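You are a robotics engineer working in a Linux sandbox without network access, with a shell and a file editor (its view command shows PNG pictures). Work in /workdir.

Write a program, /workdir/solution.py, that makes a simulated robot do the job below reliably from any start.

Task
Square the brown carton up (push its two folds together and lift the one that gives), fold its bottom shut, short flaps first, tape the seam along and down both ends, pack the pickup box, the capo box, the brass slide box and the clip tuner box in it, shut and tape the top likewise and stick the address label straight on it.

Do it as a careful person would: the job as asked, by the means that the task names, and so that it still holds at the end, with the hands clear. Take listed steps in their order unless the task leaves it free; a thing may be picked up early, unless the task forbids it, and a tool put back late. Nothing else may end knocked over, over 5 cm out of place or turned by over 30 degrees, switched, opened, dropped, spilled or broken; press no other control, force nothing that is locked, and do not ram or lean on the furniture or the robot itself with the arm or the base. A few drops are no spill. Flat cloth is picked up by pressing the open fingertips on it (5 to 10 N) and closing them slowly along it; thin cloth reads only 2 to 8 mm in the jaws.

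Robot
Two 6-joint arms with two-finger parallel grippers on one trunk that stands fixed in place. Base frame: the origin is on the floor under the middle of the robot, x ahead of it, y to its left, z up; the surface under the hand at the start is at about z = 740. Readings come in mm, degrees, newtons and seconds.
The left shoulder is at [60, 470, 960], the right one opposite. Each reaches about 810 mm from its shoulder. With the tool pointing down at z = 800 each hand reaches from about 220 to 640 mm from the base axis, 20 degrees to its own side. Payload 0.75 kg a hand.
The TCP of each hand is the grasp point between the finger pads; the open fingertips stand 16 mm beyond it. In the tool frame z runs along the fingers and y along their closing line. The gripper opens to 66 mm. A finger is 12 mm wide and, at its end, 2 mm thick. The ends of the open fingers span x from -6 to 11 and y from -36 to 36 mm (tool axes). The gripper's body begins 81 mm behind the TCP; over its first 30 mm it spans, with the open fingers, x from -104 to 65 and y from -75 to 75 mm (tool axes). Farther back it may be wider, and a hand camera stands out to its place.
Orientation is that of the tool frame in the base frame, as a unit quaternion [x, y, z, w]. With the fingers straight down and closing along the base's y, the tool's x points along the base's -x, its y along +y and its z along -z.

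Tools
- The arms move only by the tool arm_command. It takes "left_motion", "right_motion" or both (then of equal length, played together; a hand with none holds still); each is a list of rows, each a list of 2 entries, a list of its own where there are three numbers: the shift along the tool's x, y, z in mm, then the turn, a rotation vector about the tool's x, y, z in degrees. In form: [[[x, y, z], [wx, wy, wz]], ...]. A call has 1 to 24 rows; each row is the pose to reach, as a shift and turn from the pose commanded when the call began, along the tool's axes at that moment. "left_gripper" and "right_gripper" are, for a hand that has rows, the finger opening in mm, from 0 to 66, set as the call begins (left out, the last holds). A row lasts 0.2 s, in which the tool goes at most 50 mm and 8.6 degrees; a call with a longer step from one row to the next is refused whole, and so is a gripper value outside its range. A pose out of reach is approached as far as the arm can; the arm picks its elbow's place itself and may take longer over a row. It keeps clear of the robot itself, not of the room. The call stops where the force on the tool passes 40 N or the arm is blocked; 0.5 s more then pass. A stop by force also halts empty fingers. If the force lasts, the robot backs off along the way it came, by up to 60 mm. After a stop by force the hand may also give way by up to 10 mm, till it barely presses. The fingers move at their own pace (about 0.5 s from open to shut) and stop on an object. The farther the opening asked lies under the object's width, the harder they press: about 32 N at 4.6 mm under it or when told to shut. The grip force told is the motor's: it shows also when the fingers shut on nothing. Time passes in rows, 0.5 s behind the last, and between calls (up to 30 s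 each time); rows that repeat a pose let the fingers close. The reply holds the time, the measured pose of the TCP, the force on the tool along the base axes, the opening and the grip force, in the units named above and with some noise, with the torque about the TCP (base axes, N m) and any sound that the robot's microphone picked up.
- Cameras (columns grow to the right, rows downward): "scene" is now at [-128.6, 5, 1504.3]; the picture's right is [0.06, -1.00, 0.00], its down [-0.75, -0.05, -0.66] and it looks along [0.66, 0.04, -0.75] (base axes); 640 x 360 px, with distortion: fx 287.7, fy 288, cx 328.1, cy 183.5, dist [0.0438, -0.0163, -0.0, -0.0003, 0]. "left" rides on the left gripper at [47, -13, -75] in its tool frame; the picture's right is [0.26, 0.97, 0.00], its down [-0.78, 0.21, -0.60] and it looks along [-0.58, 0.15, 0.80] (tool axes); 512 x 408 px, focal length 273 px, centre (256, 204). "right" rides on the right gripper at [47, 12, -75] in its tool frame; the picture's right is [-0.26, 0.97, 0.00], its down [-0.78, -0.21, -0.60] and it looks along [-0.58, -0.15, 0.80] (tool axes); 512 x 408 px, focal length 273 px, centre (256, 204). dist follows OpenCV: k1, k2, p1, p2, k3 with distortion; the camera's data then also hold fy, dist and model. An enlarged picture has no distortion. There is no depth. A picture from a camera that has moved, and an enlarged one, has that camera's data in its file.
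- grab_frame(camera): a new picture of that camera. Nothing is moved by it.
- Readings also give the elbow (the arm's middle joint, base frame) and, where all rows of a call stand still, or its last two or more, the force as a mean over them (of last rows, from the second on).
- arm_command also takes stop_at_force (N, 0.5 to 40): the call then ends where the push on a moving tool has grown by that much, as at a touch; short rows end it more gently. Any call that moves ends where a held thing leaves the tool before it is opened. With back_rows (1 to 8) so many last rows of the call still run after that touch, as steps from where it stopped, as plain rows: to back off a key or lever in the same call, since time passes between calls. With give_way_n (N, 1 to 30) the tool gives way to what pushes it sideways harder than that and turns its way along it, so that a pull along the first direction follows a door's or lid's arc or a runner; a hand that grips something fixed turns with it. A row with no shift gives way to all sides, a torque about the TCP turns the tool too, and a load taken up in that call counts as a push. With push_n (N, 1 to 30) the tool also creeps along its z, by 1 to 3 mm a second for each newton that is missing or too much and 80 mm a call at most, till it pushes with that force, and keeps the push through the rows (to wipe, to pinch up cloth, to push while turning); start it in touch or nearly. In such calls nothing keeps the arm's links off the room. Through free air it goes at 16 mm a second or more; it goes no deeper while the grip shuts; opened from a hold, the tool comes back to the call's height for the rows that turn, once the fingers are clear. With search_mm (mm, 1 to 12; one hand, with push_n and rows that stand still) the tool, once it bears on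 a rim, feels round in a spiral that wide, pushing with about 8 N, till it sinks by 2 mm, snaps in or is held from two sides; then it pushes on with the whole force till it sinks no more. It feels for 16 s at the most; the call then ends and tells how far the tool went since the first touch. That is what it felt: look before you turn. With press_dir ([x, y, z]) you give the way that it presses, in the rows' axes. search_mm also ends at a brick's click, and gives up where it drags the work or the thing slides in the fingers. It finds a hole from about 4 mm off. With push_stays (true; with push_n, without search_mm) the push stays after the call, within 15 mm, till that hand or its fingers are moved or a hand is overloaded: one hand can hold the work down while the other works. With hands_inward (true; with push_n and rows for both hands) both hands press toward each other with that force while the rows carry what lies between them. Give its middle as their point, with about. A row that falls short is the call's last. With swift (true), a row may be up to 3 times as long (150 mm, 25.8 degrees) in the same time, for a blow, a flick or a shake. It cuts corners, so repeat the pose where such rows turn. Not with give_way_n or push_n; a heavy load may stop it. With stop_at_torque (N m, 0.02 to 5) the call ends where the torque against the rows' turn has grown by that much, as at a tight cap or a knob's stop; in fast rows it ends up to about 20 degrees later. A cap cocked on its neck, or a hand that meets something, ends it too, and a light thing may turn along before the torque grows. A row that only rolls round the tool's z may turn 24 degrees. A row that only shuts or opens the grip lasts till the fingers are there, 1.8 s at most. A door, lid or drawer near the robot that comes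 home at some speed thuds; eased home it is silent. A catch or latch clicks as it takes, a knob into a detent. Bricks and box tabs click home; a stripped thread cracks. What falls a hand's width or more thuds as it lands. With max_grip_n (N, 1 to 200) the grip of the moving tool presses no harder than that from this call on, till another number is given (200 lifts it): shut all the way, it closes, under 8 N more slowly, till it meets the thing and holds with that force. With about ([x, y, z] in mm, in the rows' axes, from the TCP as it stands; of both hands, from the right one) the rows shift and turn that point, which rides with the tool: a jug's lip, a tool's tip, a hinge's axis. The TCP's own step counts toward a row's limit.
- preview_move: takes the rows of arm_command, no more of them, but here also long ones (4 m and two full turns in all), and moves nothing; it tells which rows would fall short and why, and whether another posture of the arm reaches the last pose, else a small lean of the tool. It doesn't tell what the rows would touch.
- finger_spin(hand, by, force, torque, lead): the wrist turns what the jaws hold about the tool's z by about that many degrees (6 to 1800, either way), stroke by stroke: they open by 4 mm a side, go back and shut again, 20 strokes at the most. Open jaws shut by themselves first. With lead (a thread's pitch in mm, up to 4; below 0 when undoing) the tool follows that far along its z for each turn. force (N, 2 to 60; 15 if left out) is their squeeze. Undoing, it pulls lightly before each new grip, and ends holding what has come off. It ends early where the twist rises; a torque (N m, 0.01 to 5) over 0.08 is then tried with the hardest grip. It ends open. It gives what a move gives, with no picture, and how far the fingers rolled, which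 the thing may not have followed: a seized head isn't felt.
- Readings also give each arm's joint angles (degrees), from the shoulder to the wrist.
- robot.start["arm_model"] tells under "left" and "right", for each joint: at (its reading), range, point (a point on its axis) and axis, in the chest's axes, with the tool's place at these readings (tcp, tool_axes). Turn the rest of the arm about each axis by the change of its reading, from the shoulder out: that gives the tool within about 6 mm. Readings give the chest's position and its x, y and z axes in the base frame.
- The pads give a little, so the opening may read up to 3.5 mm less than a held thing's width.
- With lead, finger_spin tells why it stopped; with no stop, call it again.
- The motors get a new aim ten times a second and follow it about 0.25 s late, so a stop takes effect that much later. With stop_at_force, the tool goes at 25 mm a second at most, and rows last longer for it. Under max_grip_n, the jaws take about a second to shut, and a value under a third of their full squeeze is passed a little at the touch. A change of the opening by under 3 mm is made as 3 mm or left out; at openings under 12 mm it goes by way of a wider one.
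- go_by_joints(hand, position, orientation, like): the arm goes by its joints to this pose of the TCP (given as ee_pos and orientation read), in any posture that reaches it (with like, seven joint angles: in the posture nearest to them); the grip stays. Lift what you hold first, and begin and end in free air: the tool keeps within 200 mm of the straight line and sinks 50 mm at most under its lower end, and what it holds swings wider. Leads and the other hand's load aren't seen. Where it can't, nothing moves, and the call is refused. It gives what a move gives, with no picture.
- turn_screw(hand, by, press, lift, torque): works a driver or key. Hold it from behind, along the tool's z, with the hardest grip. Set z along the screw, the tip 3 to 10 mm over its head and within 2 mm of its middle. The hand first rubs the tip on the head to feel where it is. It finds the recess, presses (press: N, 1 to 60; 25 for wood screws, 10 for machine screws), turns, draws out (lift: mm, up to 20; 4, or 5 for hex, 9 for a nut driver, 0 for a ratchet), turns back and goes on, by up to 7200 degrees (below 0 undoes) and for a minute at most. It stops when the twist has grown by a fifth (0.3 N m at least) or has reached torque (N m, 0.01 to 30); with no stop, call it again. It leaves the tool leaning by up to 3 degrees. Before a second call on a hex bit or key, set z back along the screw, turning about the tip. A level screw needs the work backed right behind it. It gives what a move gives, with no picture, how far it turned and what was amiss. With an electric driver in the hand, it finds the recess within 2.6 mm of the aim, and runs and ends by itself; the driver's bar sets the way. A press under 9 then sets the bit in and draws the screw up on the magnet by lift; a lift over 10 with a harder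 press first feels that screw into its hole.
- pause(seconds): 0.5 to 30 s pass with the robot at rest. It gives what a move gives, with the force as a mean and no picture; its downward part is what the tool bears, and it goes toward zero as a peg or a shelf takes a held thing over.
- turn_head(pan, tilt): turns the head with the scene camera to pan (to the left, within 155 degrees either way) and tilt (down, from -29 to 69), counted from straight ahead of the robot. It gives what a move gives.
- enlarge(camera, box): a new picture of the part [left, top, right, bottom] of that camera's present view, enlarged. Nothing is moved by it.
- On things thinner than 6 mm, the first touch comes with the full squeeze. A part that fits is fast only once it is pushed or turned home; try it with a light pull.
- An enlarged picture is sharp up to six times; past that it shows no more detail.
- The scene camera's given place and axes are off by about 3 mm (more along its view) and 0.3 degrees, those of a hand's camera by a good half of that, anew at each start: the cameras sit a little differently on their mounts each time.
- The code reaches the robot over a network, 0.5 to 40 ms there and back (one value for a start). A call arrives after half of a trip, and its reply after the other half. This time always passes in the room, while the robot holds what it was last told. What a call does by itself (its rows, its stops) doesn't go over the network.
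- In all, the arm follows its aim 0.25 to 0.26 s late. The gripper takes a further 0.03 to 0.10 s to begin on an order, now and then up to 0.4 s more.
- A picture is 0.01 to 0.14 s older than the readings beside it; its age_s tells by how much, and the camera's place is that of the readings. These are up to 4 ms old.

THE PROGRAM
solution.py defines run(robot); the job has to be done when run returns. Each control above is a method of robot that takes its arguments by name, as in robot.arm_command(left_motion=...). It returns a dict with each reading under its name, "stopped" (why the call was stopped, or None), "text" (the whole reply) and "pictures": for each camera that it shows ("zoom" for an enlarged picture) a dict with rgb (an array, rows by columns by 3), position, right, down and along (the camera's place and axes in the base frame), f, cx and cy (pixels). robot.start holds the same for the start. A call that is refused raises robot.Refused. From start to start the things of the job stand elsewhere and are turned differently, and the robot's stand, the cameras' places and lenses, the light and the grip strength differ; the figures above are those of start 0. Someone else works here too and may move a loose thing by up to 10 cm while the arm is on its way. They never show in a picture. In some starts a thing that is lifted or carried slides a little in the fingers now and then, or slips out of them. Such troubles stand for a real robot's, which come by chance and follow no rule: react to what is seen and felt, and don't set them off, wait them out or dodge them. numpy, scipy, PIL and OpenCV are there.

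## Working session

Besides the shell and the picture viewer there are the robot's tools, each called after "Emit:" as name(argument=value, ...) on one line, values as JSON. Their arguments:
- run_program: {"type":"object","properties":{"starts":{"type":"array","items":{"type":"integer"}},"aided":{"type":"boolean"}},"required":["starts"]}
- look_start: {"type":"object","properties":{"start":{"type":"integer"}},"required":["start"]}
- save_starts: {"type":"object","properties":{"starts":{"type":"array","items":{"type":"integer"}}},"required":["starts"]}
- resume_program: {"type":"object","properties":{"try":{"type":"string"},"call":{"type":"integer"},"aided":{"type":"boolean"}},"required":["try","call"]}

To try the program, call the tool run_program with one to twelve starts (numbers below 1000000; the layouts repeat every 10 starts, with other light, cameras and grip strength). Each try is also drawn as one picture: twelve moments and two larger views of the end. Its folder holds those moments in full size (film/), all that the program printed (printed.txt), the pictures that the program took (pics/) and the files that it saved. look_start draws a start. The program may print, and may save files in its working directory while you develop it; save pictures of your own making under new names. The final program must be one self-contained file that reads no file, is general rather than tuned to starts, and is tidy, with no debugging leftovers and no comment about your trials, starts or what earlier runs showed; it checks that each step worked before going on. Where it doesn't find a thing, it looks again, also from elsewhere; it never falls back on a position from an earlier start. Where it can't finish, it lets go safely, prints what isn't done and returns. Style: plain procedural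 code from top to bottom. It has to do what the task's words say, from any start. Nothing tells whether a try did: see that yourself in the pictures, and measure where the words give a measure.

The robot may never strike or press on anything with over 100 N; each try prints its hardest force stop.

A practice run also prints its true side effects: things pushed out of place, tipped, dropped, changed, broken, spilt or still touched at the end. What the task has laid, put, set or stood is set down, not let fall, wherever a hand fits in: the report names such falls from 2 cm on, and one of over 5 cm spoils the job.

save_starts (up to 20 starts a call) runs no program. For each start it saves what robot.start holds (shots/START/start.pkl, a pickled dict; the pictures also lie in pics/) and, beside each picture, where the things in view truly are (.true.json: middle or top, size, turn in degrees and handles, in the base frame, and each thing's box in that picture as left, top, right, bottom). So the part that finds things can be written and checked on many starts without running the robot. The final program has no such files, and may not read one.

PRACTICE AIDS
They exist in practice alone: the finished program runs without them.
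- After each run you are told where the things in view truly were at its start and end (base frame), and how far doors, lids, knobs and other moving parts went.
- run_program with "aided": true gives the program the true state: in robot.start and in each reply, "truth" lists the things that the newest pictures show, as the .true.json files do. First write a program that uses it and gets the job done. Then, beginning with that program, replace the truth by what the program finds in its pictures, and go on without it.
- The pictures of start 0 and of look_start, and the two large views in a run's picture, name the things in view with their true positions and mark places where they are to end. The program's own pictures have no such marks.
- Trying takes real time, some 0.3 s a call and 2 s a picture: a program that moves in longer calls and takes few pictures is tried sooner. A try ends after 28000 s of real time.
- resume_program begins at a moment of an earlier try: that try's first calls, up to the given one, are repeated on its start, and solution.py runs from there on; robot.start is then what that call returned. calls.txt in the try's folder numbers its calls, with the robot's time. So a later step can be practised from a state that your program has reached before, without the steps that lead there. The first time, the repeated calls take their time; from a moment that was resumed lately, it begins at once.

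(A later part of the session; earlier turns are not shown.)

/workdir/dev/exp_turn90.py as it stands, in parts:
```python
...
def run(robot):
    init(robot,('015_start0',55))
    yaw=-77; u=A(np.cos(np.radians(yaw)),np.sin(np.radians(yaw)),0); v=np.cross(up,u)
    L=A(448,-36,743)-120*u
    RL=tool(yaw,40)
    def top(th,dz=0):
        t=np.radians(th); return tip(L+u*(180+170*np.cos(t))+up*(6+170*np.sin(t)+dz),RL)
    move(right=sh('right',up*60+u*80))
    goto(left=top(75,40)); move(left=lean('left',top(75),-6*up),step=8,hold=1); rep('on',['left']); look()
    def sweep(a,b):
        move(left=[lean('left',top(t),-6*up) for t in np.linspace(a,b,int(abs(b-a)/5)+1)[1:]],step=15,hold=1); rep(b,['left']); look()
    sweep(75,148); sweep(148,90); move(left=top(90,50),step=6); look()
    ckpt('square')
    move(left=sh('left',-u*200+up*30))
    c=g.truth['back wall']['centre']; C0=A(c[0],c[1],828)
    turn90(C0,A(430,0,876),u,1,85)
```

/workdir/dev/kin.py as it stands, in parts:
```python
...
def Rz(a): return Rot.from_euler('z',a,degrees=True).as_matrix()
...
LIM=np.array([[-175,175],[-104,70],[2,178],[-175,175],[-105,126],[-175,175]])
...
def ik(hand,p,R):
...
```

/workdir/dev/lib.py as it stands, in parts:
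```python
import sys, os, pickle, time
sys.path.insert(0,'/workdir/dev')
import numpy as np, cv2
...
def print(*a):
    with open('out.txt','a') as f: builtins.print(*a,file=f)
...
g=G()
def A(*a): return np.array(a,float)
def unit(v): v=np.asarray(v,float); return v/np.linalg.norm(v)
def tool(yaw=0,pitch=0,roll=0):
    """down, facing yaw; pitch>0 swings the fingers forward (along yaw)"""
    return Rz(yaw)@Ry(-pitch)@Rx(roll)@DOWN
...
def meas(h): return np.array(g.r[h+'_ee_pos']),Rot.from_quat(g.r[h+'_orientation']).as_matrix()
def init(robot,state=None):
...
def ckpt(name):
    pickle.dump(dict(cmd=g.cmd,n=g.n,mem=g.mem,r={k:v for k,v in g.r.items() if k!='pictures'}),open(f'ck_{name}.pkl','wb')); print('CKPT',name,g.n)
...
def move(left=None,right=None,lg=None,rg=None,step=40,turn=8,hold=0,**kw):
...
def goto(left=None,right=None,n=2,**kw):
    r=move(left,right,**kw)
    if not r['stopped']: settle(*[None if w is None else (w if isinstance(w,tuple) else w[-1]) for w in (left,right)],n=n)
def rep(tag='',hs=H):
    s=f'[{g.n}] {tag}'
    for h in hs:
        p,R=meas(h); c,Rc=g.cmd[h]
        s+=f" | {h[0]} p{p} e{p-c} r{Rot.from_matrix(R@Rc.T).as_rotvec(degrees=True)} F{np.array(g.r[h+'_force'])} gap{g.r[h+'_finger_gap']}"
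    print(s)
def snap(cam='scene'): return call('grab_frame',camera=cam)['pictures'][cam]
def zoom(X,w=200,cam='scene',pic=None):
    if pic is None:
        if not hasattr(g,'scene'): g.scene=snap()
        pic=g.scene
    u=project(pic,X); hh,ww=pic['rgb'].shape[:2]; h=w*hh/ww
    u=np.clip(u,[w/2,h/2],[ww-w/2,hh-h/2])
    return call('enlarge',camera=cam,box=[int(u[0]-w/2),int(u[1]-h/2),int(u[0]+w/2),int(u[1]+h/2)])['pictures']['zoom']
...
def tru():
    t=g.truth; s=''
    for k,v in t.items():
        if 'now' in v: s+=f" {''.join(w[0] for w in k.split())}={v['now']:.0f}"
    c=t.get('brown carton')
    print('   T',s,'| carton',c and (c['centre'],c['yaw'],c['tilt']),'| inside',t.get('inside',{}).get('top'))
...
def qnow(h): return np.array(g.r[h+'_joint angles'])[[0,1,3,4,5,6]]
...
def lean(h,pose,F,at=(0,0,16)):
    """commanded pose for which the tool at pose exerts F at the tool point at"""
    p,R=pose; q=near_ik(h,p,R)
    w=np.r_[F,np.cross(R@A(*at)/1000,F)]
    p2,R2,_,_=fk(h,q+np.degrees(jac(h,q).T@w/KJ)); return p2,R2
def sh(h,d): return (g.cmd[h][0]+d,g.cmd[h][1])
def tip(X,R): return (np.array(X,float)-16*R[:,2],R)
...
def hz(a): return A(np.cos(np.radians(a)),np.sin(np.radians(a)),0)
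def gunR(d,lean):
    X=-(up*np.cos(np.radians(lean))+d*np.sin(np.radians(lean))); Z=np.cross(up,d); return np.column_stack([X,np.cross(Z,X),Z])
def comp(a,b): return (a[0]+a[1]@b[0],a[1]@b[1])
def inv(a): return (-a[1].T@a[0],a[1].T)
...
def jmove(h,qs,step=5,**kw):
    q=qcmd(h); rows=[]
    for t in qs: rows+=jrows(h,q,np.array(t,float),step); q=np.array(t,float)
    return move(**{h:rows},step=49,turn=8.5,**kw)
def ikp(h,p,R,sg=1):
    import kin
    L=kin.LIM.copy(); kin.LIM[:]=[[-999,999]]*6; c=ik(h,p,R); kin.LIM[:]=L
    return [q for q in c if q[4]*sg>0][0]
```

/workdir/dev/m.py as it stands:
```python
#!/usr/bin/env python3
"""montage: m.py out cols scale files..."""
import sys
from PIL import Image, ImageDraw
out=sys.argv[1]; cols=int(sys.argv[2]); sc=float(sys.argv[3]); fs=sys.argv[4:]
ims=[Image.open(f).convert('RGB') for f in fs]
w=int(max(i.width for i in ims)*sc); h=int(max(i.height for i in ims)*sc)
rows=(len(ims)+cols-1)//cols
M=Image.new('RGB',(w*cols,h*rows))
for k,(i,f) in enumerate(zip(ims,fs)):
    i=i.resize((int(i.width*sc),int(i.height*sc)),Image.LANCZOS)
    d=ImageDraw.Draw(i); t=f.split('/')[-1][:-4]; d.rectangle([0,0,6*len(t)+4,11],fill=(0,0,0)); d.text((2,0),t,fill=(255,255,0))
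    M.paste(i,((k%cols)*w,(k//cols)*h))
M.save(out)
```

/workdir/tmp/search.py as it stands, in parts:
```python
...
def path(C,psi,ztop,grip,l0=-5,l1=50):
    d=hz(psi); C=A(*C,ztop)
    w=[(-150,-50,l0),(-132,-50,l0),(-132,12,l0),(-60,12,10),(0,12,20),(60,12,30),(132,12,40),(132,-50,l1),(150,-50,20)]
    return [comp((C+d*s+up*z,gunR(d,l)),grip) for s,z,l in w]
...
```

View /workdir/tmp/a.png

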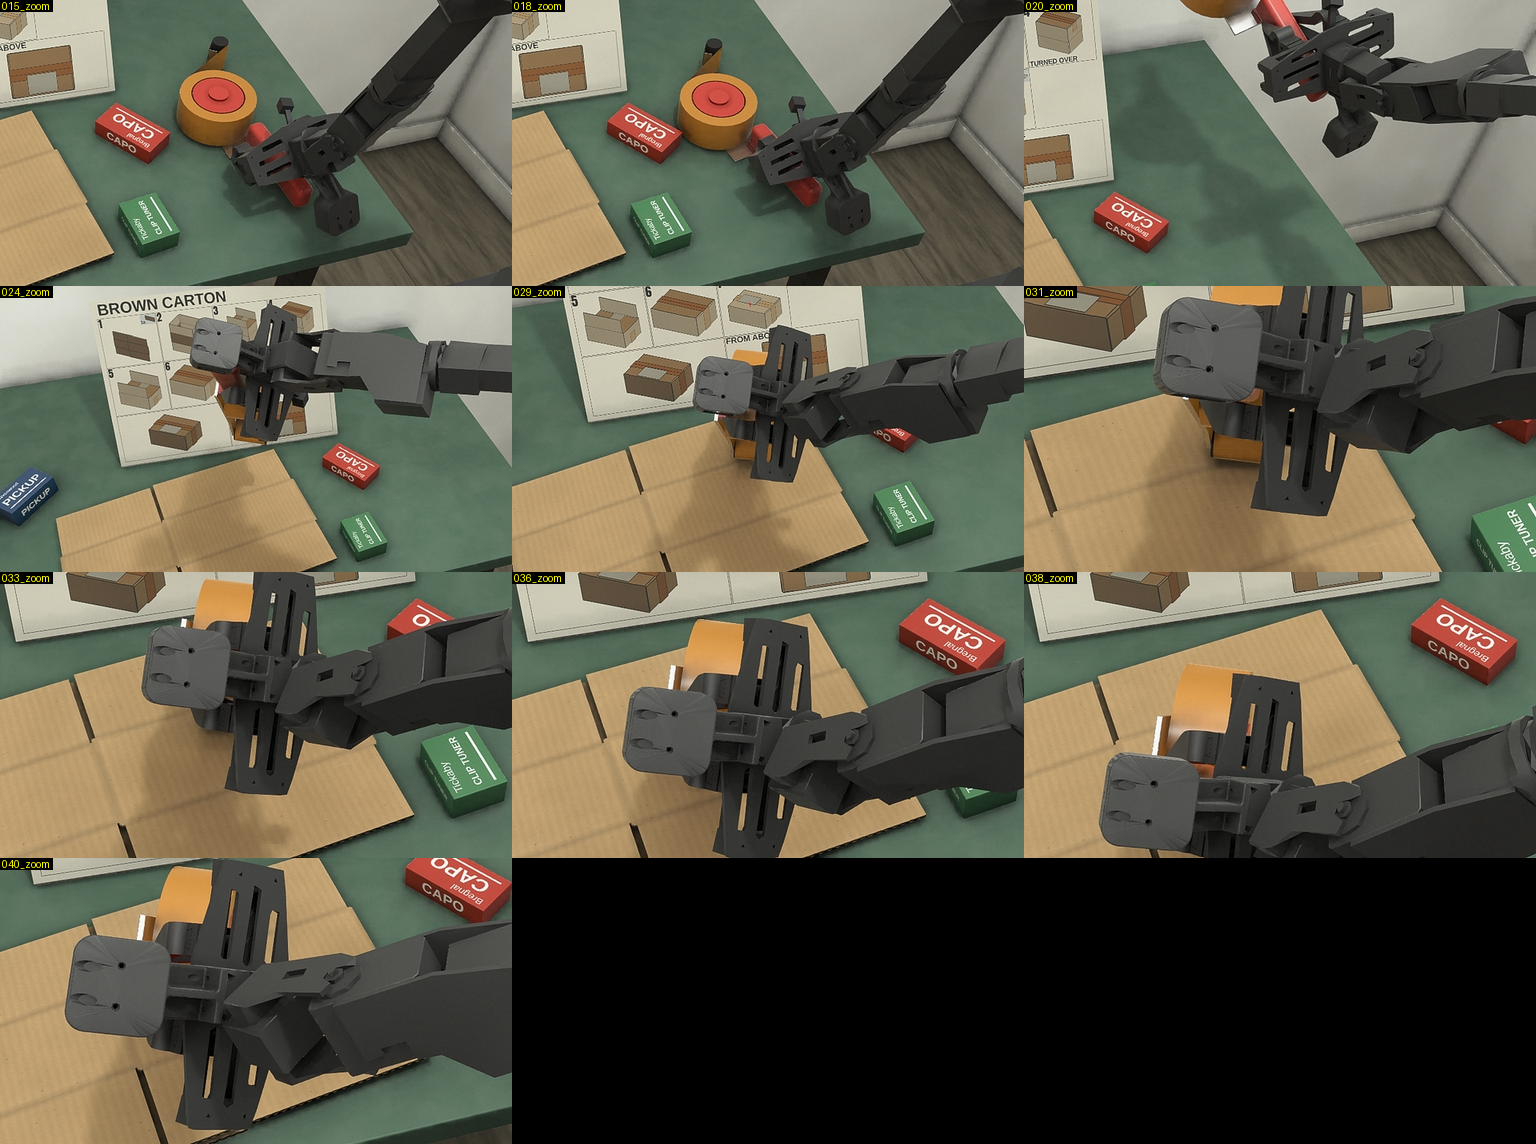

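```bash
cd /workdir; cat >> dev/lib.py <<'E'
CAM={'left':(A(47,-13,-75),np.column_stack([unit(A(.26,.97,0)),unit(A(-.78,.21,-.6)),unit(A(-.58,.15,.8))])),
     'right':(A(47,12,-75),np.column_stack([unit(A(-.26,.97,0)),unit(A(-.78,-.21,-.6)),unit(A(-.58,-.15,.8))]))}
for h in H:
    U,_,Vt=np.linalg.svd(CAM[h][1]); CAM[h]=(CAM[h][0],U@Vt)
def campose(h,C,X,roll=0):
    a=unit(np.array(X,float)-C); r=unit(np.cross(a,up)); R=np.column_stack([r,np.cross(a,r),a])@Rz(roll)
    return comp((np.array(C,float),R),inv(CAM[h]))
def watch(h,C,X):
    best=None
    for roll in range(0,360,15):
        P=campose(h,C,X,roll)
        for q in ik(h,*P):
            m=min((q-LIM[:,0]).min(),(LIM[:,1]-q).min(),abs(q[4])*2,40)-0.05*abs(q-qnow(h)).sum()-0.1*min(roll,360-roll)
            if q[4]>0 and (best is None or m>best[0]): best=(m,q,roll)
    print('watch',best); jmove(h,[best[1]])
def upright(pic):
    r=pic['right']; d=pic['down']; a=np.degrees(np.arctan2(-r[2],-d[2])); im=pic['rgb']; hh,ww=im.shape[:2]
    return cv2.warpAffine(im,cv2.getRotationMatrix2D((ww/2,hh/2),-a,1),(ww,hh))
def see(h,X,w=250,tag=''):
    pic=snap(h); z=zoom(X,w,h,pic); cv2.imwrite(f'v{g.n:03d}{tag}.png',upright(z)[...,::-1])
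E
cat > dev/v.sh <<'E'
#!/bin/bash
cd /workdir; D=$(ls -d runs/* | sort -V | tail -1); echo $D; cat $D/out.txt 2>/dev/null | cut -c1-240
dev/m.py tmp/a.png ${1:-3} ${2:-1} $(find $D -name 'v[0-9]*.png' | sort -V)
E
chmod +x dev/v.sh
cat > solution.py <<'E'
import sys; sys.path.insert(0,'/workdir/dev')
from lib import *
grip=(A(-188,33.6,0),tool(180,-42))
def roller(): return comp(meas('right'),inv(grip))[0]
def run(robot):
    init(robot,'/workdir/runs/020_start0/ck_drag.pkl')
    d=hz(150); S=A(520,-130,765)
    X=S+d*110+up*30
    watch('left',X+A(110,215,70),X)
    see('left',X,300); rep()
    move(right=sh('right',up*70),step=10); rep('lift'); see('left',X,300)
    move(right=sh('right',-up*85),step=10); rep('press'); see('left',X,300)
    move(right=sh('right',d*40),step=10); rep('drag'); see('left',X,300)
E
```

```text
(no output)
```

Emit:
resume_program(try="020_start0", call=32, aided=true)

```text
start 0: the program ran to its end; ended at 58 s after 13 calls; force stops 0; side effects: parcel gun is still touched; picture: runs/021_start0/film.png
truly, at the start (base frame, mm): brown carton middle [452.0, 88.0, 742.0], turned -81.0 degrees; pickup box middle [623.0, 274.0, 758.0], turned -42.0 degrees; brown carton inside top [408.0, 81.0, 828.0], turned -81.0 degrees; capo box middle [549.0, -303.0, 753.0], turned 36.0 degrees; brass slide box middle [365.0, 306.0, 757.0], turned -17.0 degrees; clip tuner box middle [388.0, -270.0, 755.0], turned 7.0 degrees; address label middle [459.0, 448.0, 815.0], turned -105.0 degrees; brown carton back bottom flap middle [385.0, -94.0, 752.0], turned to 0.0 degrees (shut 90.0, open 0.0); brown carton left bottom flap middle [358.0, 109.0, 749.0], turned to 0.0 degrees (shut 90.0, open 0.0); brown carton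 front bottom flap middle [359.0, 74.0, 742.0], turned to 0.0 degrees (shut 90.0, open 0.0); brown carton left wall middle [447.0, 123.0, 749.0], turned to 2.0 degrees (shut 90.0, open 0.0); brown carton back wall middle [477.0, -80.0, 752.0], turned to 178.0 degrees (shut 90.0, open 0.0); label feeder middle [484.0, 441.0, 777.0], turned -105.0 degrees; brown carton left top flap middle [536.0, 136.0, 749.0], turned to 0.0 degrees (shut 90.0, open 0.0); brown carton front top flap middle [545.0, 102.0, 742.0], turned to 0.0 degrees (shut 90.0, open 0.0); brown carton back top flap middle [570.0, -66.0, 752.0], turned to 0.0 degrees (shut 90.0, open 0.0)
truly, at the end (base frame, mm): pickup box middle [623.0, 274.0, 758.0], turned -42.0 degrees; brown carton inside top [408.0, 81.0, 828.0], turned -81.0 degrees; capo box middle [549.0, -303.0, 753.0], turned 36.0 degrees; brass slide box middle [365.0, 306.0, 757.0], turned -17.0 degrees; clip tuner box middle [388.0, -270.0, 755.0], turned 7.0 degrees; address label middle [459.0, 448.0, 815.0], turned -105.0 degrees; red tape gun middle [321.0, -4.0, 902.0], turned -11.0 degrees; brown carton front top flap middle [545.0, 102.0, 742.0], turned to -0.0 degrees (shut 90.0, open 0.0); brown carton left top flap middle [536.0, 136.0, 749.0], turned to 0.0 degrees (shut 90.0, open 0.0); brown carton left wall middle [447.0, 123.0, 749.0], turned to 2.0 degrees (shut 90.0, open 0.0); brown carton back top flap middle [570.0, -66.0, 752.0], turned to 0.0 degrees (shut 90.0, open 0.0); brown carton front bottom flap middle [359.0, 74.0, 742.0], turned to 0.1 degrees (shut 90.0, open 0.0); brown carton left bottom flap middle [358.0, 109.0, 749.0], turned to 0.0 degrees (shut 90.0, open 0.0); brown carton back wall middle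 [477.0, -80.0, 752.0], turned to 178.0 degrees (shut 90.0, open 0.0); brown carton back bottom flap middle [385.0, -94.0, 751.0], turned to 0.4 degrees (shut 90.0, open 0.0); carton leaflet middle [753.0, -104.0, 873.0], turned -92.0 degrees
truly, parts that move: brown carton back bottom flap turns from 90 (shut) to 0 (open) degrees: 0 at the start, 0 to 0.4 on the way, 0.4 at the end; brown carton left bottom flap turns from 90 (shut) to 0 (open) degrees: 0 at the start, 0 to 0 on the way, 0 at the end; brown carton front bottom flap turns from 90 (shut) to 0 (open) degrees: 0 at the start, 0 to 0.1 on the way, 0.1 at the end; brown carton left wall turns from 90 (shut) to 0 (open) degrees: 2 at the start, 2 to 2 on the way, 2 at the end; brown carton back wall turns from 90 (shut) to 0 (open) degrees: 178 at the start, 178 to 178 on the way, 178 at the end; brown carton left top flap turns from 90 (shut) to 0 (open) degrees: 0 at the start, 0 to 0 on the way, 0 at the end; brown carton front top flap turns from 90 (shut) to 0 (open) degrees: 0 at the start, 0 to 0 on the way, -0 at the end; brown carton back top flap turns from 90 (shut) to 0 (open) degrees: 0 at the start, 0 to 0 on the way, 0 at the end
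```

```bash
cd /workdir; dev/v.sh 2 1.2
```

```text
runs/021_start0
watch (np.float64(-4.6472874290281645), array([ 29.3,  45.2,  90.8, 104.2,  46.6, 123.6]), 255)
[36]  | l p[496.9  67.8 828.6] e[ -4.    6.5 -10.7] r[ 1.1  0.9 -0. ] F[-5.8  4.2  3.6] gap66.0 | r p[323.4 -17.7 939.7] e[ 3.3 -5.5 -7. ] r[-1.3  0.  -0.1] F[-0.5 -4.6  1.8] gap21.7
[37] lift | l p[497.4  67.5 828.7] e[ -3.5   6.2 -10.6] r[ 1.   0.9 -0.1] F[-7.1  3.6  3.5] gap66.0 | r p[319.6 -19.2 984.5] e[ -0.5  -7.  -32.2] r[-3.1  2.1 -0.5] F[  0.6  -0.6 -10. ] gap21.7
[40] press | l p[497.3  67.1 828.7] e[ -3.6   5.8 -10.6] r[ 1.   0.9 -0.1] F[-4.4  3.3  2.7] gap66.0 | r p[321.8 -10.3 938.1] e[1.7 1.9 6.4] r[-0.6 -1.4  1. ] F[-0.1  1.9  8.7] gap21.7
[43] drag | l p[497.4  67.  828.7] e[ -3.5   5.7 -10.6] r[ 1.   0.9 -0.1] F[-4.9  3.7  2.8] gap66.0 | r p[289.2   3.4 931.6] e[ 3.7 -4.4 -0.1] r[-1.4 -1.4  0.5] F[-0.9 -7.1  5.5] gap22.3
```

View /workdir/tmp/a.png

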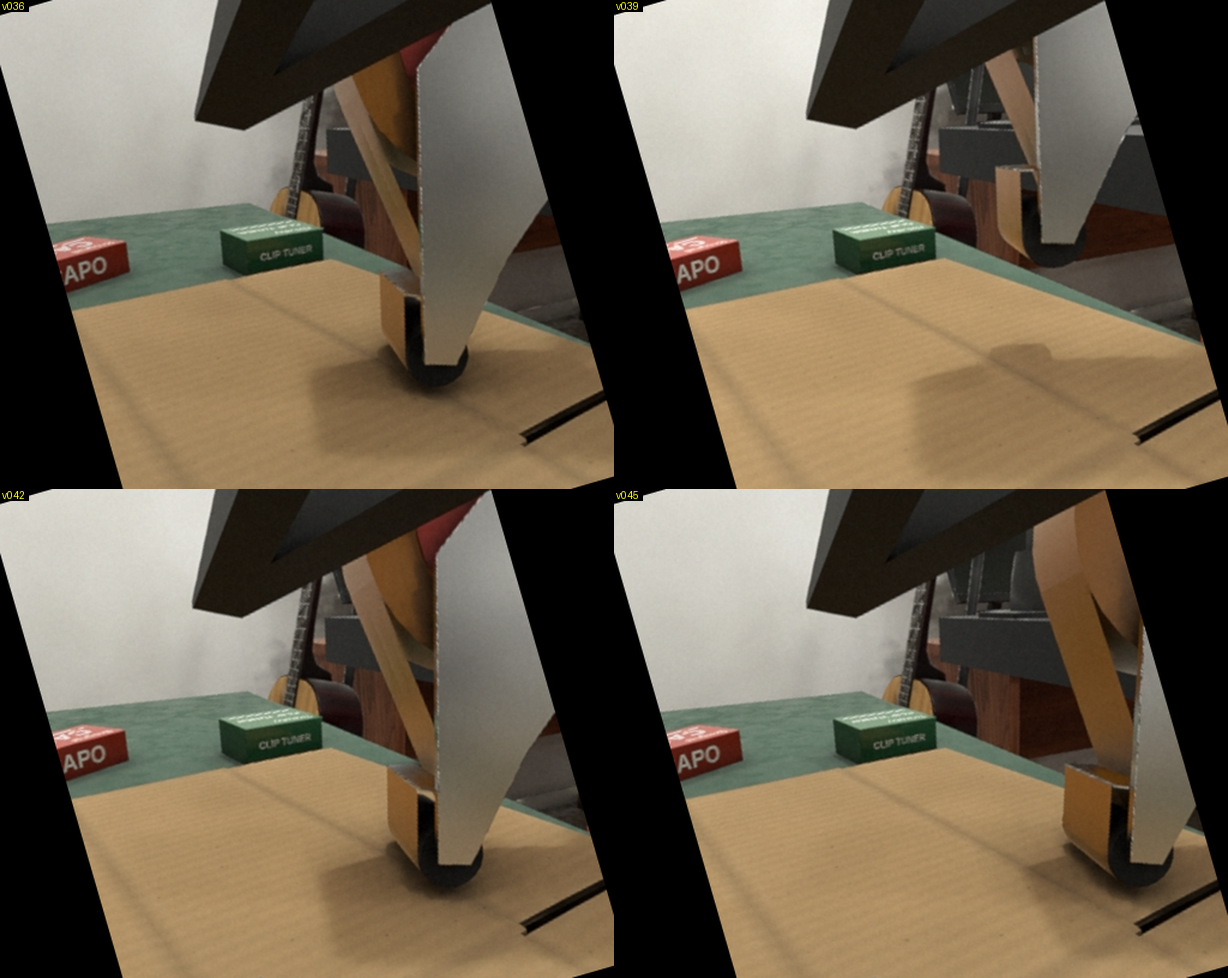

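```bash
cd /workdir; cat >> dev/lib.py <<'E'
from scipy.optimize import least_squares
def gun_pose(R0):
    t=g.truth['red tape gun']; c=A(*t['centre']); v=A(*t['handles'][0])-c
    def f(w):
        R=Rot.from_rotvec(w).as_matrix()@R0
        return np.r_[R@A(-93.8,-16.9,0)-v,(np.degrees(np.arccos(R[2,2]))-t['tilt'])*1.6,((np.degrees(np.arctan2(R[1,0],R[0,0]))-t['yaw']+180)%360-180)*1.6*np.hypot(R[0,0],R[1,0]),w*.5]
    R=Rot.from_rotvec(least_squares(f,np.zeros(3)).x).as_matrix()@R0
    return c+R@A(141.5,-50.5,0),R
E
cat > solution.py <<'E'
import sys; sys.path.insert(0,'/workdir/dev')
from lib import *
grip=(A(-188,33.6,0),tool(180,-42))
d=hz(150); S=A(520,-130,765)
def state(tag):
    global grip
    see('left',comp(meas('right'),inv(grip))[0]-d*25+up*10,260,tag)
    if 'red tape gun' not in g.truth: snap()
    G=gun_pose(comp(meas('right'),inv(grip))[1]); grip=comp(inv(G),meas('right'))
    print(tag,'roller',G[0],'lean',np.degrees(np.arctan2(-G[1][:,0]@d,-G[1][2,0])).round(),'roll',np.degrees(np.arcsin(G[1][2,2])).round(1),'skew',np.degrees(np.arcsin(G[1][:,2]@d)).round(1),'F',g.r['right_force'],g.r['right_finger_gap'],[k for k in g.truth if 'tape' in k])
    return G
def at(s,z,l,F): return lean('right',comp((S+d*s+up*z,gunR(d,l)),grip),up*(W-F)*1.0,at=inv(grip)[0])
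W=5.5
def run(robot):
    init(robot,'/workdir/runs/020_start0/ck_drag.pkl')
    X=S+d*110+up*30
    move(right=sh('right',up*70),step=10)
    watch('left',X+A(110,215,70),X); snap(); G=state('free')
    for l,F in ((40,12),(5,10),(-28,8)):
        move(right=at(70,30,l,0),step=15); state(f'over{l}')
        move(right=at(70,0,l,F),step=5,hold=6); state(f'press{l}')
        move(right=at(120,0,l,F),step=5,hold=1); state(f'drag{l}')
        move(right=at(120,30,l,0),step=5,hold=1)
E
```

```text
(no output)
```

Emit:
resume_program(try="020_start0", call=32, aided=true)

```text
start 0: the program ran to its end; ended at 90 s after 36 calls; force stops 0; side effects: parcel gun is still touched; picture: runs/022_start0/film.png
truly, at the start (base frame, mm): brown carton middle [452.0, 88.0, 742.0], turned -81.0 degrees; pickup box middle [623.0, 274.0, 758.0], turned -42.0 degrees; brown carton inside top [408.0, 81.0, 828.0], turned -81.0 degrees; capo box middle [549.0, -303.0, 753.0], turned 36.0 degrees; brass slide box middle [365.0, 306.0, 757.0], turned -17.0 degrees; clip tuner box middle [388.0, -270.0, 755.0], turned 7.0 degrees; address label middle [459.0, 448.0, 815.0], turned -105.0 degrees; brown carton back bottom flap middle [385.0, -94.0, 752.0], turned to 0.0 degrees (shut 90.0, open 0.0); brown carton left bottom flap middle [358.0, 109.0, 749.0], turned to 0.0 degrees (shut 90.0, open 0.0); brown carton front bottom flap middle [359.0, 74.0, 742.0], turned to 0.0 degrees (shut 90.0, open 0.0); brown carton left wall middle [447.0, 123.0, 749.0], turned to 2.0 degrees (shut 90.0, open 0.0); brown carton back wall middle [477.0, -80.0, 752.0], turned to 178.0 degrees (shut 90.0, open 0.0); label feeder middle [484.0, 441.0, 777.0], turned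 -105.0 degrees; brown carton left top flap middle [536.0, 136.0, 749.0], turned to 0.0 degrees (shut 90.0, open 0.0); brown carton front top flap middle [545.0, 102.0, 742.0], turned to 0.0 degrees (shut 90.0, open 0.0); brown carton back top flap middle [570.0, -66.0, 752.0], turned to 0.0 degrees (shut 90.0, open 0.0)
truly, at the end (base frame, mm): pickup box middle [623.0, 274.0, 758.0], turned -42.0 degrees; brown carton inside top [408.0, 81.0, 828.0], turned -81.0 degrees; capo box middle [549.0, -303.0, 753.0], turned 36.0 degrees; brass slide box middle [365.0, 306.0, 757.0], turned -17.0 degrees; clip tuner box middle [388.0, -270.0, 755.0], turned 7.0 degrees; address label middle [459.0, 448.0, 815.0], turned -105.0 degrees; red tape gun middle [508.0, -129.0, 873.0], turned 152.0 degrees; brown carton front top flap middle [545.0, 102.0, 742.0], turned to -0.0 degrees (shut 90.0, open 0.0); brown carton left top flap middle [536.0, 136.0, 749.0], turned to 0.0 degrees (shut 90.0, open 0.0); brown carton left wall middle [447.0, 123.0, 749.0], turned to 2.0 degrees (shut 90.0, open 0.0); brown carton back top flap middle [570.0, -66.0, 752.0], turned to 0.0 degrees (shut 90.0, open 0.0); brown carton front bottom flap middle [359.0, 74.0, 742.0], turned to 0.0 degrees (shut 90.0, open 0.0); brown carton back wall middle [477.0, -80.0, 752.0], turned to 178.0 degrees (shut 90.0, open 0.0); brown carton left bottom flap middle [358.0, 109.0, 749.0], turned to 0.0 degrees (shut 90.0, open 0.0); brown carton back bottom flap middle [385.0, -94.0, 751.0], turned to 0.3 degrees (shut 90.0, open 0.0); carton leaflet middle [753.0, -104.0, 873.0], turned -92.0 degrees
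truly, parts that move: brown carton back bottom flap turns from 90 (shut) to 0 (open) degrees: 0 at the start, 0 to 0.4 on the way, 0.3 at the end; brown carton left bottom flap turns from 90 (shut) to 0 (open) degrees: 0 at the start, 0 to 0 on the way, 0 at the end; brown carton front bottom flap turns from 90 (shut) to 0 (open) degrees: 0 at the start, 0 to 0.1 on the way, 0 at the end; brown carton left wall turns from 90 (shut) to 0 (open) degrees: 2 at the start, 2 to 2 on the way, 2 at the end; brown carton back wall turns from 90 (shut) to 0 (open) degrees: 178 at the start, 178 to 178 on the way, 178 at the end; brown carton left top flap turns from 90 (shut) to 0 (open) degrees: 0 at the start, 0 to 0 on the way, 0 at the end; brown carton front top flap turns from 90 (shut) to 0 (open) degrees: 0 at the start, 0 to 0 on the way, -0 at the end; brown carton back top flap turns from 90 (shut) to 0 (open) degrees: 0 at the start, 0 to 0 on the way, 0 at the end
```

```bash
cd /workdir; dev/v.sh 4 0.7
```

```text
runs/022_start0
watch (np.float64(-4.6472874290281645), array([ 29.3,  45.2,  90.8, 104.2,  46.6, 123.6]), 255)
free roller [402.2 -33.2 815. ] lean 39.0 roll -4.0 skew -9.8 F [1.1, 0.7, -9.2] 21.7 ['red tape gun']
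over40 roller [ 456.8 -100.8  789.8] lean 41.0 roll 1.1 skew -0.6 F [-4.1, -8.4, -4.1] 21.7 ['red tape gun']
press40 roller [458.8 -97.5 762.4] lean 41.0 roll 0.0 skew 0.8 F [-1.1, 1.2, 9.6] 22.0 ['red tape gun']
drag40 roller [434.7 -87.7 764.3] lean 45.0 roll -0.1 skew 0.6 F [0.3, -5.4, 5.8] 22.9 ['red tape gun']
over5 roller [ 440.  -107.8  774.8] lean 1.0 roll 4.0 skew 0.1 F [-8.5, -5.9, -5.7] 21.7 ['red tape gun']
press5 roller [ 455.3 -100.5  763. ] lean 3.0 roll 2.1 skew 2.8 F [4.1, 1.9, 11.0] 21.7 ['red tape gun']
drag5 roller [424.8 -73.8 763.6] lean 5.0 roll -0.0 skew -1.3 F [5.7, 2.7, 9.9] 21.7 ['red tape gun']
over-28 roller [445.3 -99.2 776.9] lean -30.0 roll 4.9 skew 3.0 F [-12.7, -4.0, -4.4] 21.7 ['red tape gun']
press-28 roller [449.6 -98.5 762.9] lean -30.0 roll 1.0 skew -1.3 F [2.9, -0.2, 5.7] 22.0 ['red tape gun']
drag-28 roller [407.4 -65.5 763.8] lean -33.0 roll -2.0 skew -0.1 F [10.1, 2.1, 4.0] 22.6 ['red tape gun']
```

View /workdir/tmp/a.png

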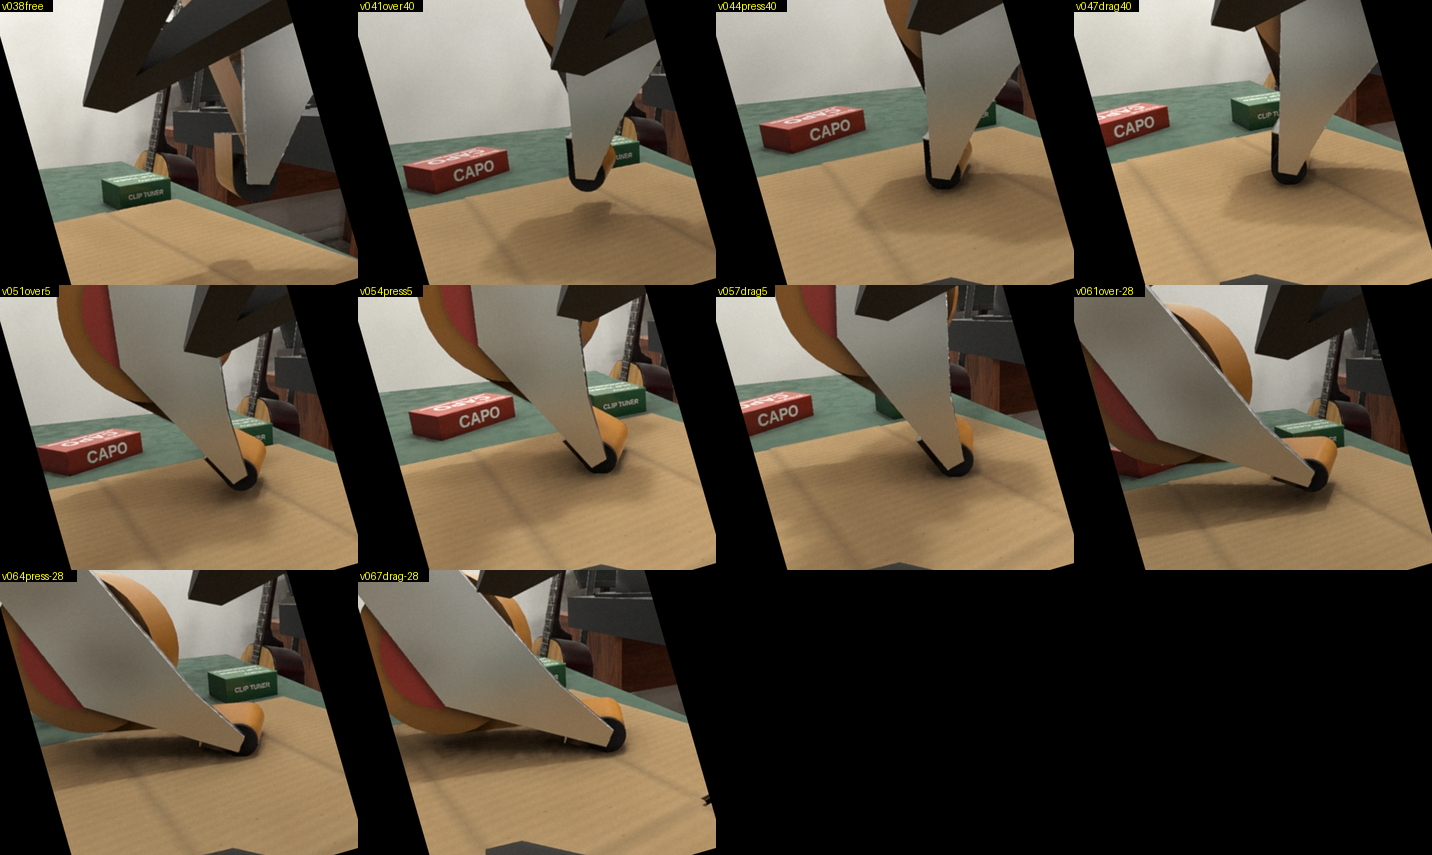

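```bash
cd /workdir; cat > solution.py <<'E'
import sys; sys.path.insert(0,'/workdir/dev')
from lib import *
grip=(A(-188,33.6,0),tool(180,-42))
d=hz(189); S=A(447,123,763)
def state(tag):
    global grip
    see('left',comp(meas('right'),inv(grip))[0]-d*25+up*10,260,tag)
    if 'red tape gun' not in g.truth: snap()
    G=gun_pose(comp(meas('right'),inv(grip))[1]); grip=comp(inv(G),meas('right'))
    print(tag,'roller',G[0],'lean',np.degrees(np.arctan2(-G[1][:,0]@d,-G[1][2,0])).round(),'roll',np.degrees(np.arcsin(G[1][2,2])).round(1),'skew',np.degrees(np.arcsin(G[1][:,2]@d)).round(1),'F',g.r['right_force'],g.r['right_finger_gap'],[k for k in g.truth if 'tape' in k])
    return G
def at(s,z,l,F): return lean('right',comp((S+d*s+up*z,gunR(d,l)),grip),up*(W-F)*1.0,at=inv(grip)[0])
W=5.5
def run(robot):
    init(robot,'/workdir/runs/020_start0/ck_drag.pkl')
    X=S+d*20+up*30
    move(right=sh('right',up*70),step=10)
    watch('left',X+A(30,235,110),X); snap(); G=state('free')
    for l,F in ((40,8),(65,8)):
        move(right=at(-10,30,l,0),step=15); state(f'over{l}')
        move(right=at(-10,0,l,F),step=5,hold=6); state(f'press{l}')
        move(right=at(40,0,l,F),step=5,hold=1); state(f'drag{l}')
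        move(right=at(90,0,l,F),step=5,hold=1); state(f'drag{l}')
        move(right=at(90,30,l,0),step=5,hold=1)
E
```

```text
(no output)
```

Emit:
resume_program(try="020_start0", call=32, aided=true)

```text
start 0: the program ran to its end; ended at 81 s after 31 calls; force stops 0; side effects: parcel gun is still touched; picture: runs/023_start0/film.png
truly, at the start (base frame, mm): brown carton middle [452.0, 88.0, 742.0], turned -81.0 degrees; pickup box middle [623.0, 274.0, 758.0], turned -42.0 degrees; brown carton inside top [408.0, 81.0, 828.0], turned -81.0 degrees; capo box middle [549.0, -303.0, 753.0], turned 36.0 degrees; brass slide box middle [365.0, 306.0, 757.0], turned -17.0 degrees; clip tuner box middle [388.0, -270.0, 755.0], turned 7.0 degrees; address label middle [459.0, 448.0, 815.0], turned -105.0 degrees; brown carton back bottom flap middle [385.0, -94.0, 752.0], turned to 0.0 degrees (shut 90.0, open 0.0); brown carton left bottom flap middle [358.0, 109.0, 749.0], turned to 0.0 degrees (shut 90.0, open 0.0); brown carton front bottom flap middle [359.0, 74.0, 742.0], turned to 0.0 degrees (shut 90.0, open 0.0); brown carton left wall middle [447.0, 123.0, 749.0], turned to 2.0 degrees (shut 90.0, open 0.0); brown carton back wall middle [477.0, -80.0, 752.0], turned to 178.0 degrees (shut 90.0, open 0.0); label feeder middle [484.0, 441.0, 777.0], turned -105.0 degrees; brown carton left top flap middle [536.0, 136.0, 749.0], turned to 0.0 degrees (shut 90.0, open 0.0); brown carton front top flap middle [545.0, 102.0, 742.0], turned to 0.0 degrees (shut 90.0, open 0.0); brown carton back top flap middle [570.0, -66.0, 752.0], turned to 0.0 degrees (shut 90.0, open 0.0)
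truly, at the end (base frame, mm): brown carton middle [452.0, 88.0, 742.0], turned -81.0 degrees; pickup box middle [623.0, 274.0, 758.0], turned -42.0 degrees; brown carton inside top [408.0, 81.0, 828.0], turned -81.0 degrees; capo box middle [549.0, -303.0, 753.0], turned 36.0 degrees; brass slide box middle [365.0, 306.0, 757.0], turned -17.0 degrees; clip tuner box middle [388.0, -270.0, 755.0], turned 7.0 degrees; address label middle [459.0, 448.0, 815.0], turned -105.0 degrees; red tape gun middle [233.0, 94.0, 883.0], turned 11.0 degrees; label feeder middle [484.0, 441.0, 777.0], turned -105.0 degrees; brown carton left wall middle [447.0, 123.0, 749.0], turned to 2.0 degrees (shut 90.0, open 0.0); brown carton left top flap middle [536.0, 136.0, 749.0], turned to 0.0 degrees (shut 90.0, open 0.0); brown carton left bottom flap middle [358.0, 109.0, 748.0], turned to 0.3 degrees (shut 90.0, open 0.0); brown carton front top flap middle [545.0, 102.0, 742.0], turned to 0.0 degrees (shut 90.0, open 0.0); brown carton front bottom flap middle [359.0, 74.0, 742.0], turned to 0.0 degrees (shut 90.0, open 0.0); brown carton back bottom flap middle [385.0, -94.0, 751.0], turned to 0.4 degrees (shut 90.0, open 0.0); brown carton back wall middle [477.0, -80.0, 752.0], turned to 178.0 degrees (shut 90.0, open 0.0)
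truly, parts that move: brown carton back bottom flap turns from 90 (shut) to 0 (open) degrees: 0 at the start, 0 to 0.4 on the way, 0.4 at the end; brown carton left bottom flap turns from 90 (shut) to 0 (open) degrees: 0 at the start, 0 to 0.3 on the way, 0.3 at the end; brown carton front bottom flap turns from 90 (shut) to 0 (open) degrees: 0 at the start, 0 to 0.1 on the way, 0 at the end; brown carton left wall turns from 90 (shut) to 0 (open) degrees: 2 at the start, 2 to 2 on the way, 2 at the end; brown carton back wall turns from 90 (shut) to 0 (open) degrees: 178 at the start, 178 to 178 on the way, 178 at the end; brown carton left top flap turns from 90 (shut) to 0 (open) degrees: 0 at the start, 0 to 0 on the way, 0 at the end; brown carton front top flap turns from 90 (shut) to 0 (open) degrees: 0 at the start, 0 to 0 on the way, 0 at the end; brown carton back top flap turns from 90 (shut) to 0 (open) degrees: 0 at the start, 0 to 0 on the way, 0 at the end
```

```bash
cd /workdir; dev/v.sh 3 0.7
```

```text
runs/023_start0
watch (np.float64(18.216338468681368), array([  4.9,  29.9, 131.1, 118.8,  68.8,  65.3]), 285)
free roller [402.4 -34.6 814.1] lean 37.0 roll -4.1 skew 29.6 F [1.5, 0.8, -8.8] 21.7 ['red tape gun']
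over40 roller [464.4 123.5 787.8] lean 42.0 roll 1.0 skew 2.0 F [-6.6, -11.5, -4.8] 21.7 ['red tape gun']
press40 roller [458.9 124.1 762.6] lean 42.0 roll 2.0 skew -1.1 F [1.5, 6.3, 8.1] 21.7 ['red tape gun']
drag40 roller [421.1 114.8 761.9] lean 44.0 roll 1.9 skew -1.6 F [4.8, 7.7, 4.8] 22.6 ['red tape gun']
drag40 roller [368.1 106.3 762.1] lean 42.0 roll 2.0 skew -1.1 F [3.0, 6.1, 4.5] 22.9 ['red tape gun']
over65 roller [440.2 120.6 768.5] lean 58.0 roll 0.0 skew -0.1 F [1.5, 2.1, -0.5] 21.7 ['red tape gun']
press65 roller [458.5 124.4 764.4] lean 67.0 roll 1.0 skew -0.5 F [0.0, 0.6, 5.8] 21.7 ['red tape gun']
drag65 roller [438.6 107.9 762.8] lean 69.0 roll 0.0 skew 1.0 F [8.2, 7.1, 0.2] 22.6 ['red tape gun']
  STOP short
  NOTE right hand out of reach, approached as far as the arm can : row 1 (row 1: the arm would meet the robot's body; short by 4.0 mm and 0.0 degrees)
drag65 roller [438.8 107.8 764. ] lean 69.0 roll -0.0 skew 1.0 F [7.6, 6.0, 0.7] 22.6 ['red tape gun']
```

View /workdir/tmp/a.png

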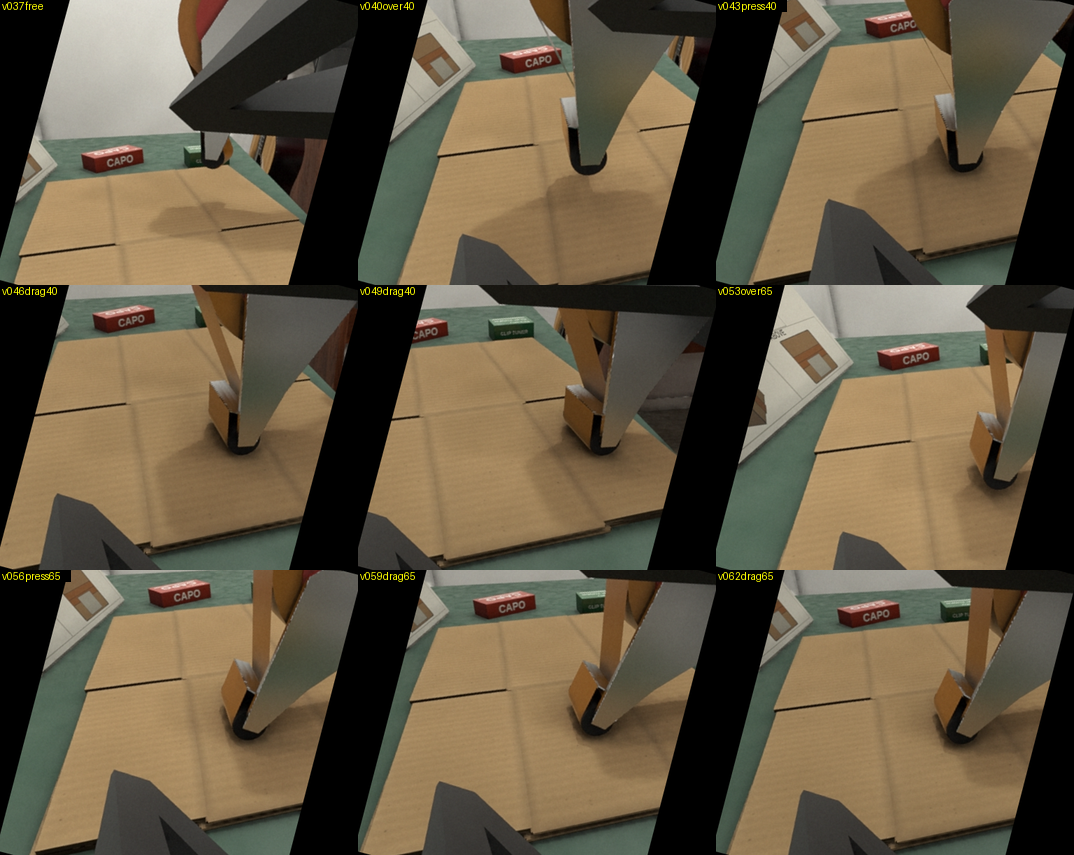

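```bash
cd /workdir
cat > solution.py <<'E'
import sys; sys.path.insert(0,'/workdir/dev')
from lib import *
def look(): zoom(A(450,0,850),260); tru()
def pads(C,u,a,al,out,F,half=123):
    d=Rot.from_rotvec(u*np.radians(a)).apply(-up); w={}
    for h,s in (('left',1),('right',-1)):
        z=s*u*np.cos(np.radians(al))+d*np.sin(np.radians(al)); x=unit(d-z*(d@z)); R=np.column_stack([x,np.cross(z,x),z])
        w[h]=tip(C-s*u*(half+out+3),R)
        if F: w[h]=lean(h,w[h],s*u*F)
    return w
def both(ws,**kw): return move(**{h:[w[h] for w in ws] for h in H},**kw)
def run(robot):
    init(robot,('015_start0',55))
    yaw=-77; u=hz(yaw); v=np.cross(up,u)
    L=A(448,-36,743)-120*u
    RL=tool(-60,50)
    def top(th,dz=0):
        t=np.radians(th); return tip(L+u*(175+170*np.cos(t))+up*(6+170*np.sin(t)+dz),RL)
    move(right=sh('right',up*60+u*120))
    move(left=(top(90,70)[0]-u*150,RL))
    goto(left=top(75,40)); move(left=lean('left',top(75),-6*up),step=8,hold=1); rep('on',['left']); look()
    def sweep(a,b):
        move(left=[lean('left',top(t),-6*up) for t in np.linspace(a,b,int(abs(b-a)/5)+1)[1:]],step=15,hold=1); rep(b,['left']); look()
    sweep(75,148); sweep(148,90); move(left=top(90,50),step=6); look()
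    ckpt('square')
    move(left=sh('left',-u*280+up*30)); snap()
    t=g.truth['brown carton']; c=t['centre']; C0=A(c[0],c[1],828); u=hz(t['yaw'])
    sgn=1; a0=-45*sgn; F=6
    for h in H: jmove(h,[ikp(h,*pads(C0+up*130,u,a0,35,40,0)[h])],**{h[0]+'g':66})
    rep('over'); print(qnow('left'),qnow('right'))
    goto(**pads(C0,u,a0,35,25,0)); look()
    both([pads(C0,u,a0,35,0,F)],step=8,hold=2); rep('sq'); look()
    C1=A(420,0,876); u1=hz(-90); lift=up*90
    both([pads(C0+lift*k/3,u,a0,35,0,F) for k in (1,2,3)],step=15); rep('lift'); look()
    for ks in ((1,2,3),(4,5,6)):
        both([pads(C0+lift+(C1-C0)*[1,1,0]*k/6,unit(u+(u1-u)*k/6),a0+sgn*15*k,35,0,F) for k in ks],step=15,turn=5); rep('turn'); look()
    both([pads(C1-up*3,u1,-a0,35,0,F)],step=10,hold=1); rep('down'); look()
    both([pads(C1,u1,-a0,35,35,0)],step=8); both([pads(C1+up*100,u1,-a0,35,90,0)]); look(); ckpt('stand')
E
```

```text
(no output)
```

Emit:
resume_program(try="015_start0", call=55, aided=true)

```text
start 0: the program ran to its end; ended at 114 s after 36 calls; force stops 0; side effects: none; picture: runs/024_start0/film.png
truly, at the start (base frame, mm): brown carton middle [452.0, 88.0, 742.0], turned -81.0 degrees; pickup box middle [623.0, 274.0, 758.0], turned -42.0 degrees; brown carton inside top [408.0, 81.0, 828.0], turned -81.0 degrees; capo box middle [549.0, -303.0, 753.0], turned 36.0 degrees; brass slide box middle [365.0, 306.0, 757.0], turned -17.0 degrees; clip tuner box middle [388.0, -270.0, 755.0], turned 7.0 degrees; address label middle [459.0, 448.0, 815.0], turned -105.0 degrees; brown carton back bottom flap middle [385.0, -94.0, 752.0], turned to 0.0 degrees (shut 90.0, open 0.0); brown carton left bottom flap middle [358.0, 109.0, 749.0], turned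 to 0.0 degrees (shut 90.0, open 0.0); brown carton front bottom flap middle [359.0, 74.0, 742.0], turned to 0.0 degrees (shut 90.0, open 0.0); brown carton left wall middle [447.0, 123.0, 749.0], turned to 2.0 degrees (shut 90.0, open 0.0); brown carton back wall middle [477.0, -80.0, 752.0], turned to 178.0 degrees (shut 90.0, open 0.0); label feeder middle [484.0, 441.0, 777.0], turned -105.0 degrees; brown carton left top flap middle [536.0, 136.0, 749.0], turned to 0.0 degrees (shut 90.0, open 0.0); brown carton front top flap middle [545.0, 102.0, 742.0], turned to 0.0 degrees (shut 90.0, open 0.0); brown carton back top flap middle [570.0, -66.0, 752.0], turned to 0.0 degrees (shut 90.0, open 0.0)
truly, at the end (base frame, mm): brown carton middle [427.0, 29.0, 742.0], turned -77.0 degrees; pickup box middle [623.0, 274.0, 758.0], turned -42.0 degrees; brown carton inside top [383.0, 19.0, 828.0], turned -77.0 degrees; capo box middle [549.0, -303.0, 753.0], turned 36.0 degrees; brass slide box middle [353.0, 288.0, 757.0], turned -40.0 degrees; clip tuner box middle [388.0, -270.0, 755.0], turned 7.0 degrees; address label middle [459.0, 448.0, 815.0], turned -105.0 degrees; brown carton back bottom flap middle [370.0, -147.0, 804.0], turned to -0.1 degrees (shut 90.0, open 0.0); brown carton back wall middle [462.0, -127.0, 804.0], turned to 159.8 degrees (shut 90.0, open 0.0); brown carton right bottom flap middle [383.0, -186.0, 772.0], turned to 0.8 degrees (shut 90.0, open 0.0); brown carton back top flap middle [553.0, -106.0, 804.0], turned to 0.0 degrees (shut 90.0, open 0.0); brown carton right top flap middle [558.0, -147.0, 771.0], turned to 0.3 degrees (shut 90.0, open 0.0); brown carton left wall middle [418.0, 69.0, 775.0], turned to 20.2 degrees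 (shut 90.0, open 0.0); brown carton left top flap middle [506.0, 88.0, 775.0], turned to -0.0 degrees (shut 90.0, open 0.0); brown carton left bottom flap middle [330.0, 49.0, 775.0], turned to 0.0 degrees (shut 90.0, open 0.0); label feeder middle [484.0, 441.0, 777.0], turned -105.0 degrees
truly, parts that move: brown carton back bottom flap turns from 90 (shut) to 0 (open) degrees: 0 at the start, -0.1 to 0 on the way, -0.1 at the end; brown carton left bottom flap turns from 90 (shut) to 0 (open) degrees: 0 at the start, 0 to 0 on the way, 0 at the end; brown carton front bottom flap turns from 90 (shut) to 0 (open) degrees: 0 at the start, 0 to 0.3 on the way, 0.3 at the end; brown carton left wall turns from 90 (shut) to 0 (open) degrees: 2 at the start, 2 to 74.8 on the way, 20.2 at the end; brown carton back wall turns from 90 (shut) to 0 (open) degrees: 178 at the start, 105.2 to 178 on the way, 159.8 at the end; brown carton left top flap turns from 90 (shut) to 0 (open) degrees: 0 at the start, 0 to 0 on the way, -0 at the end; brown carton front top flap turns from 90 (shut) to 0 (open) degrees: 0 at the start, 0 to 0.1 on the way, 0.1 at the end; brown carton back top flap turns from 90 (shut) to 0 (open) degrees: 0 at the start, 0 to 0 on the way, 0 at the end
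```

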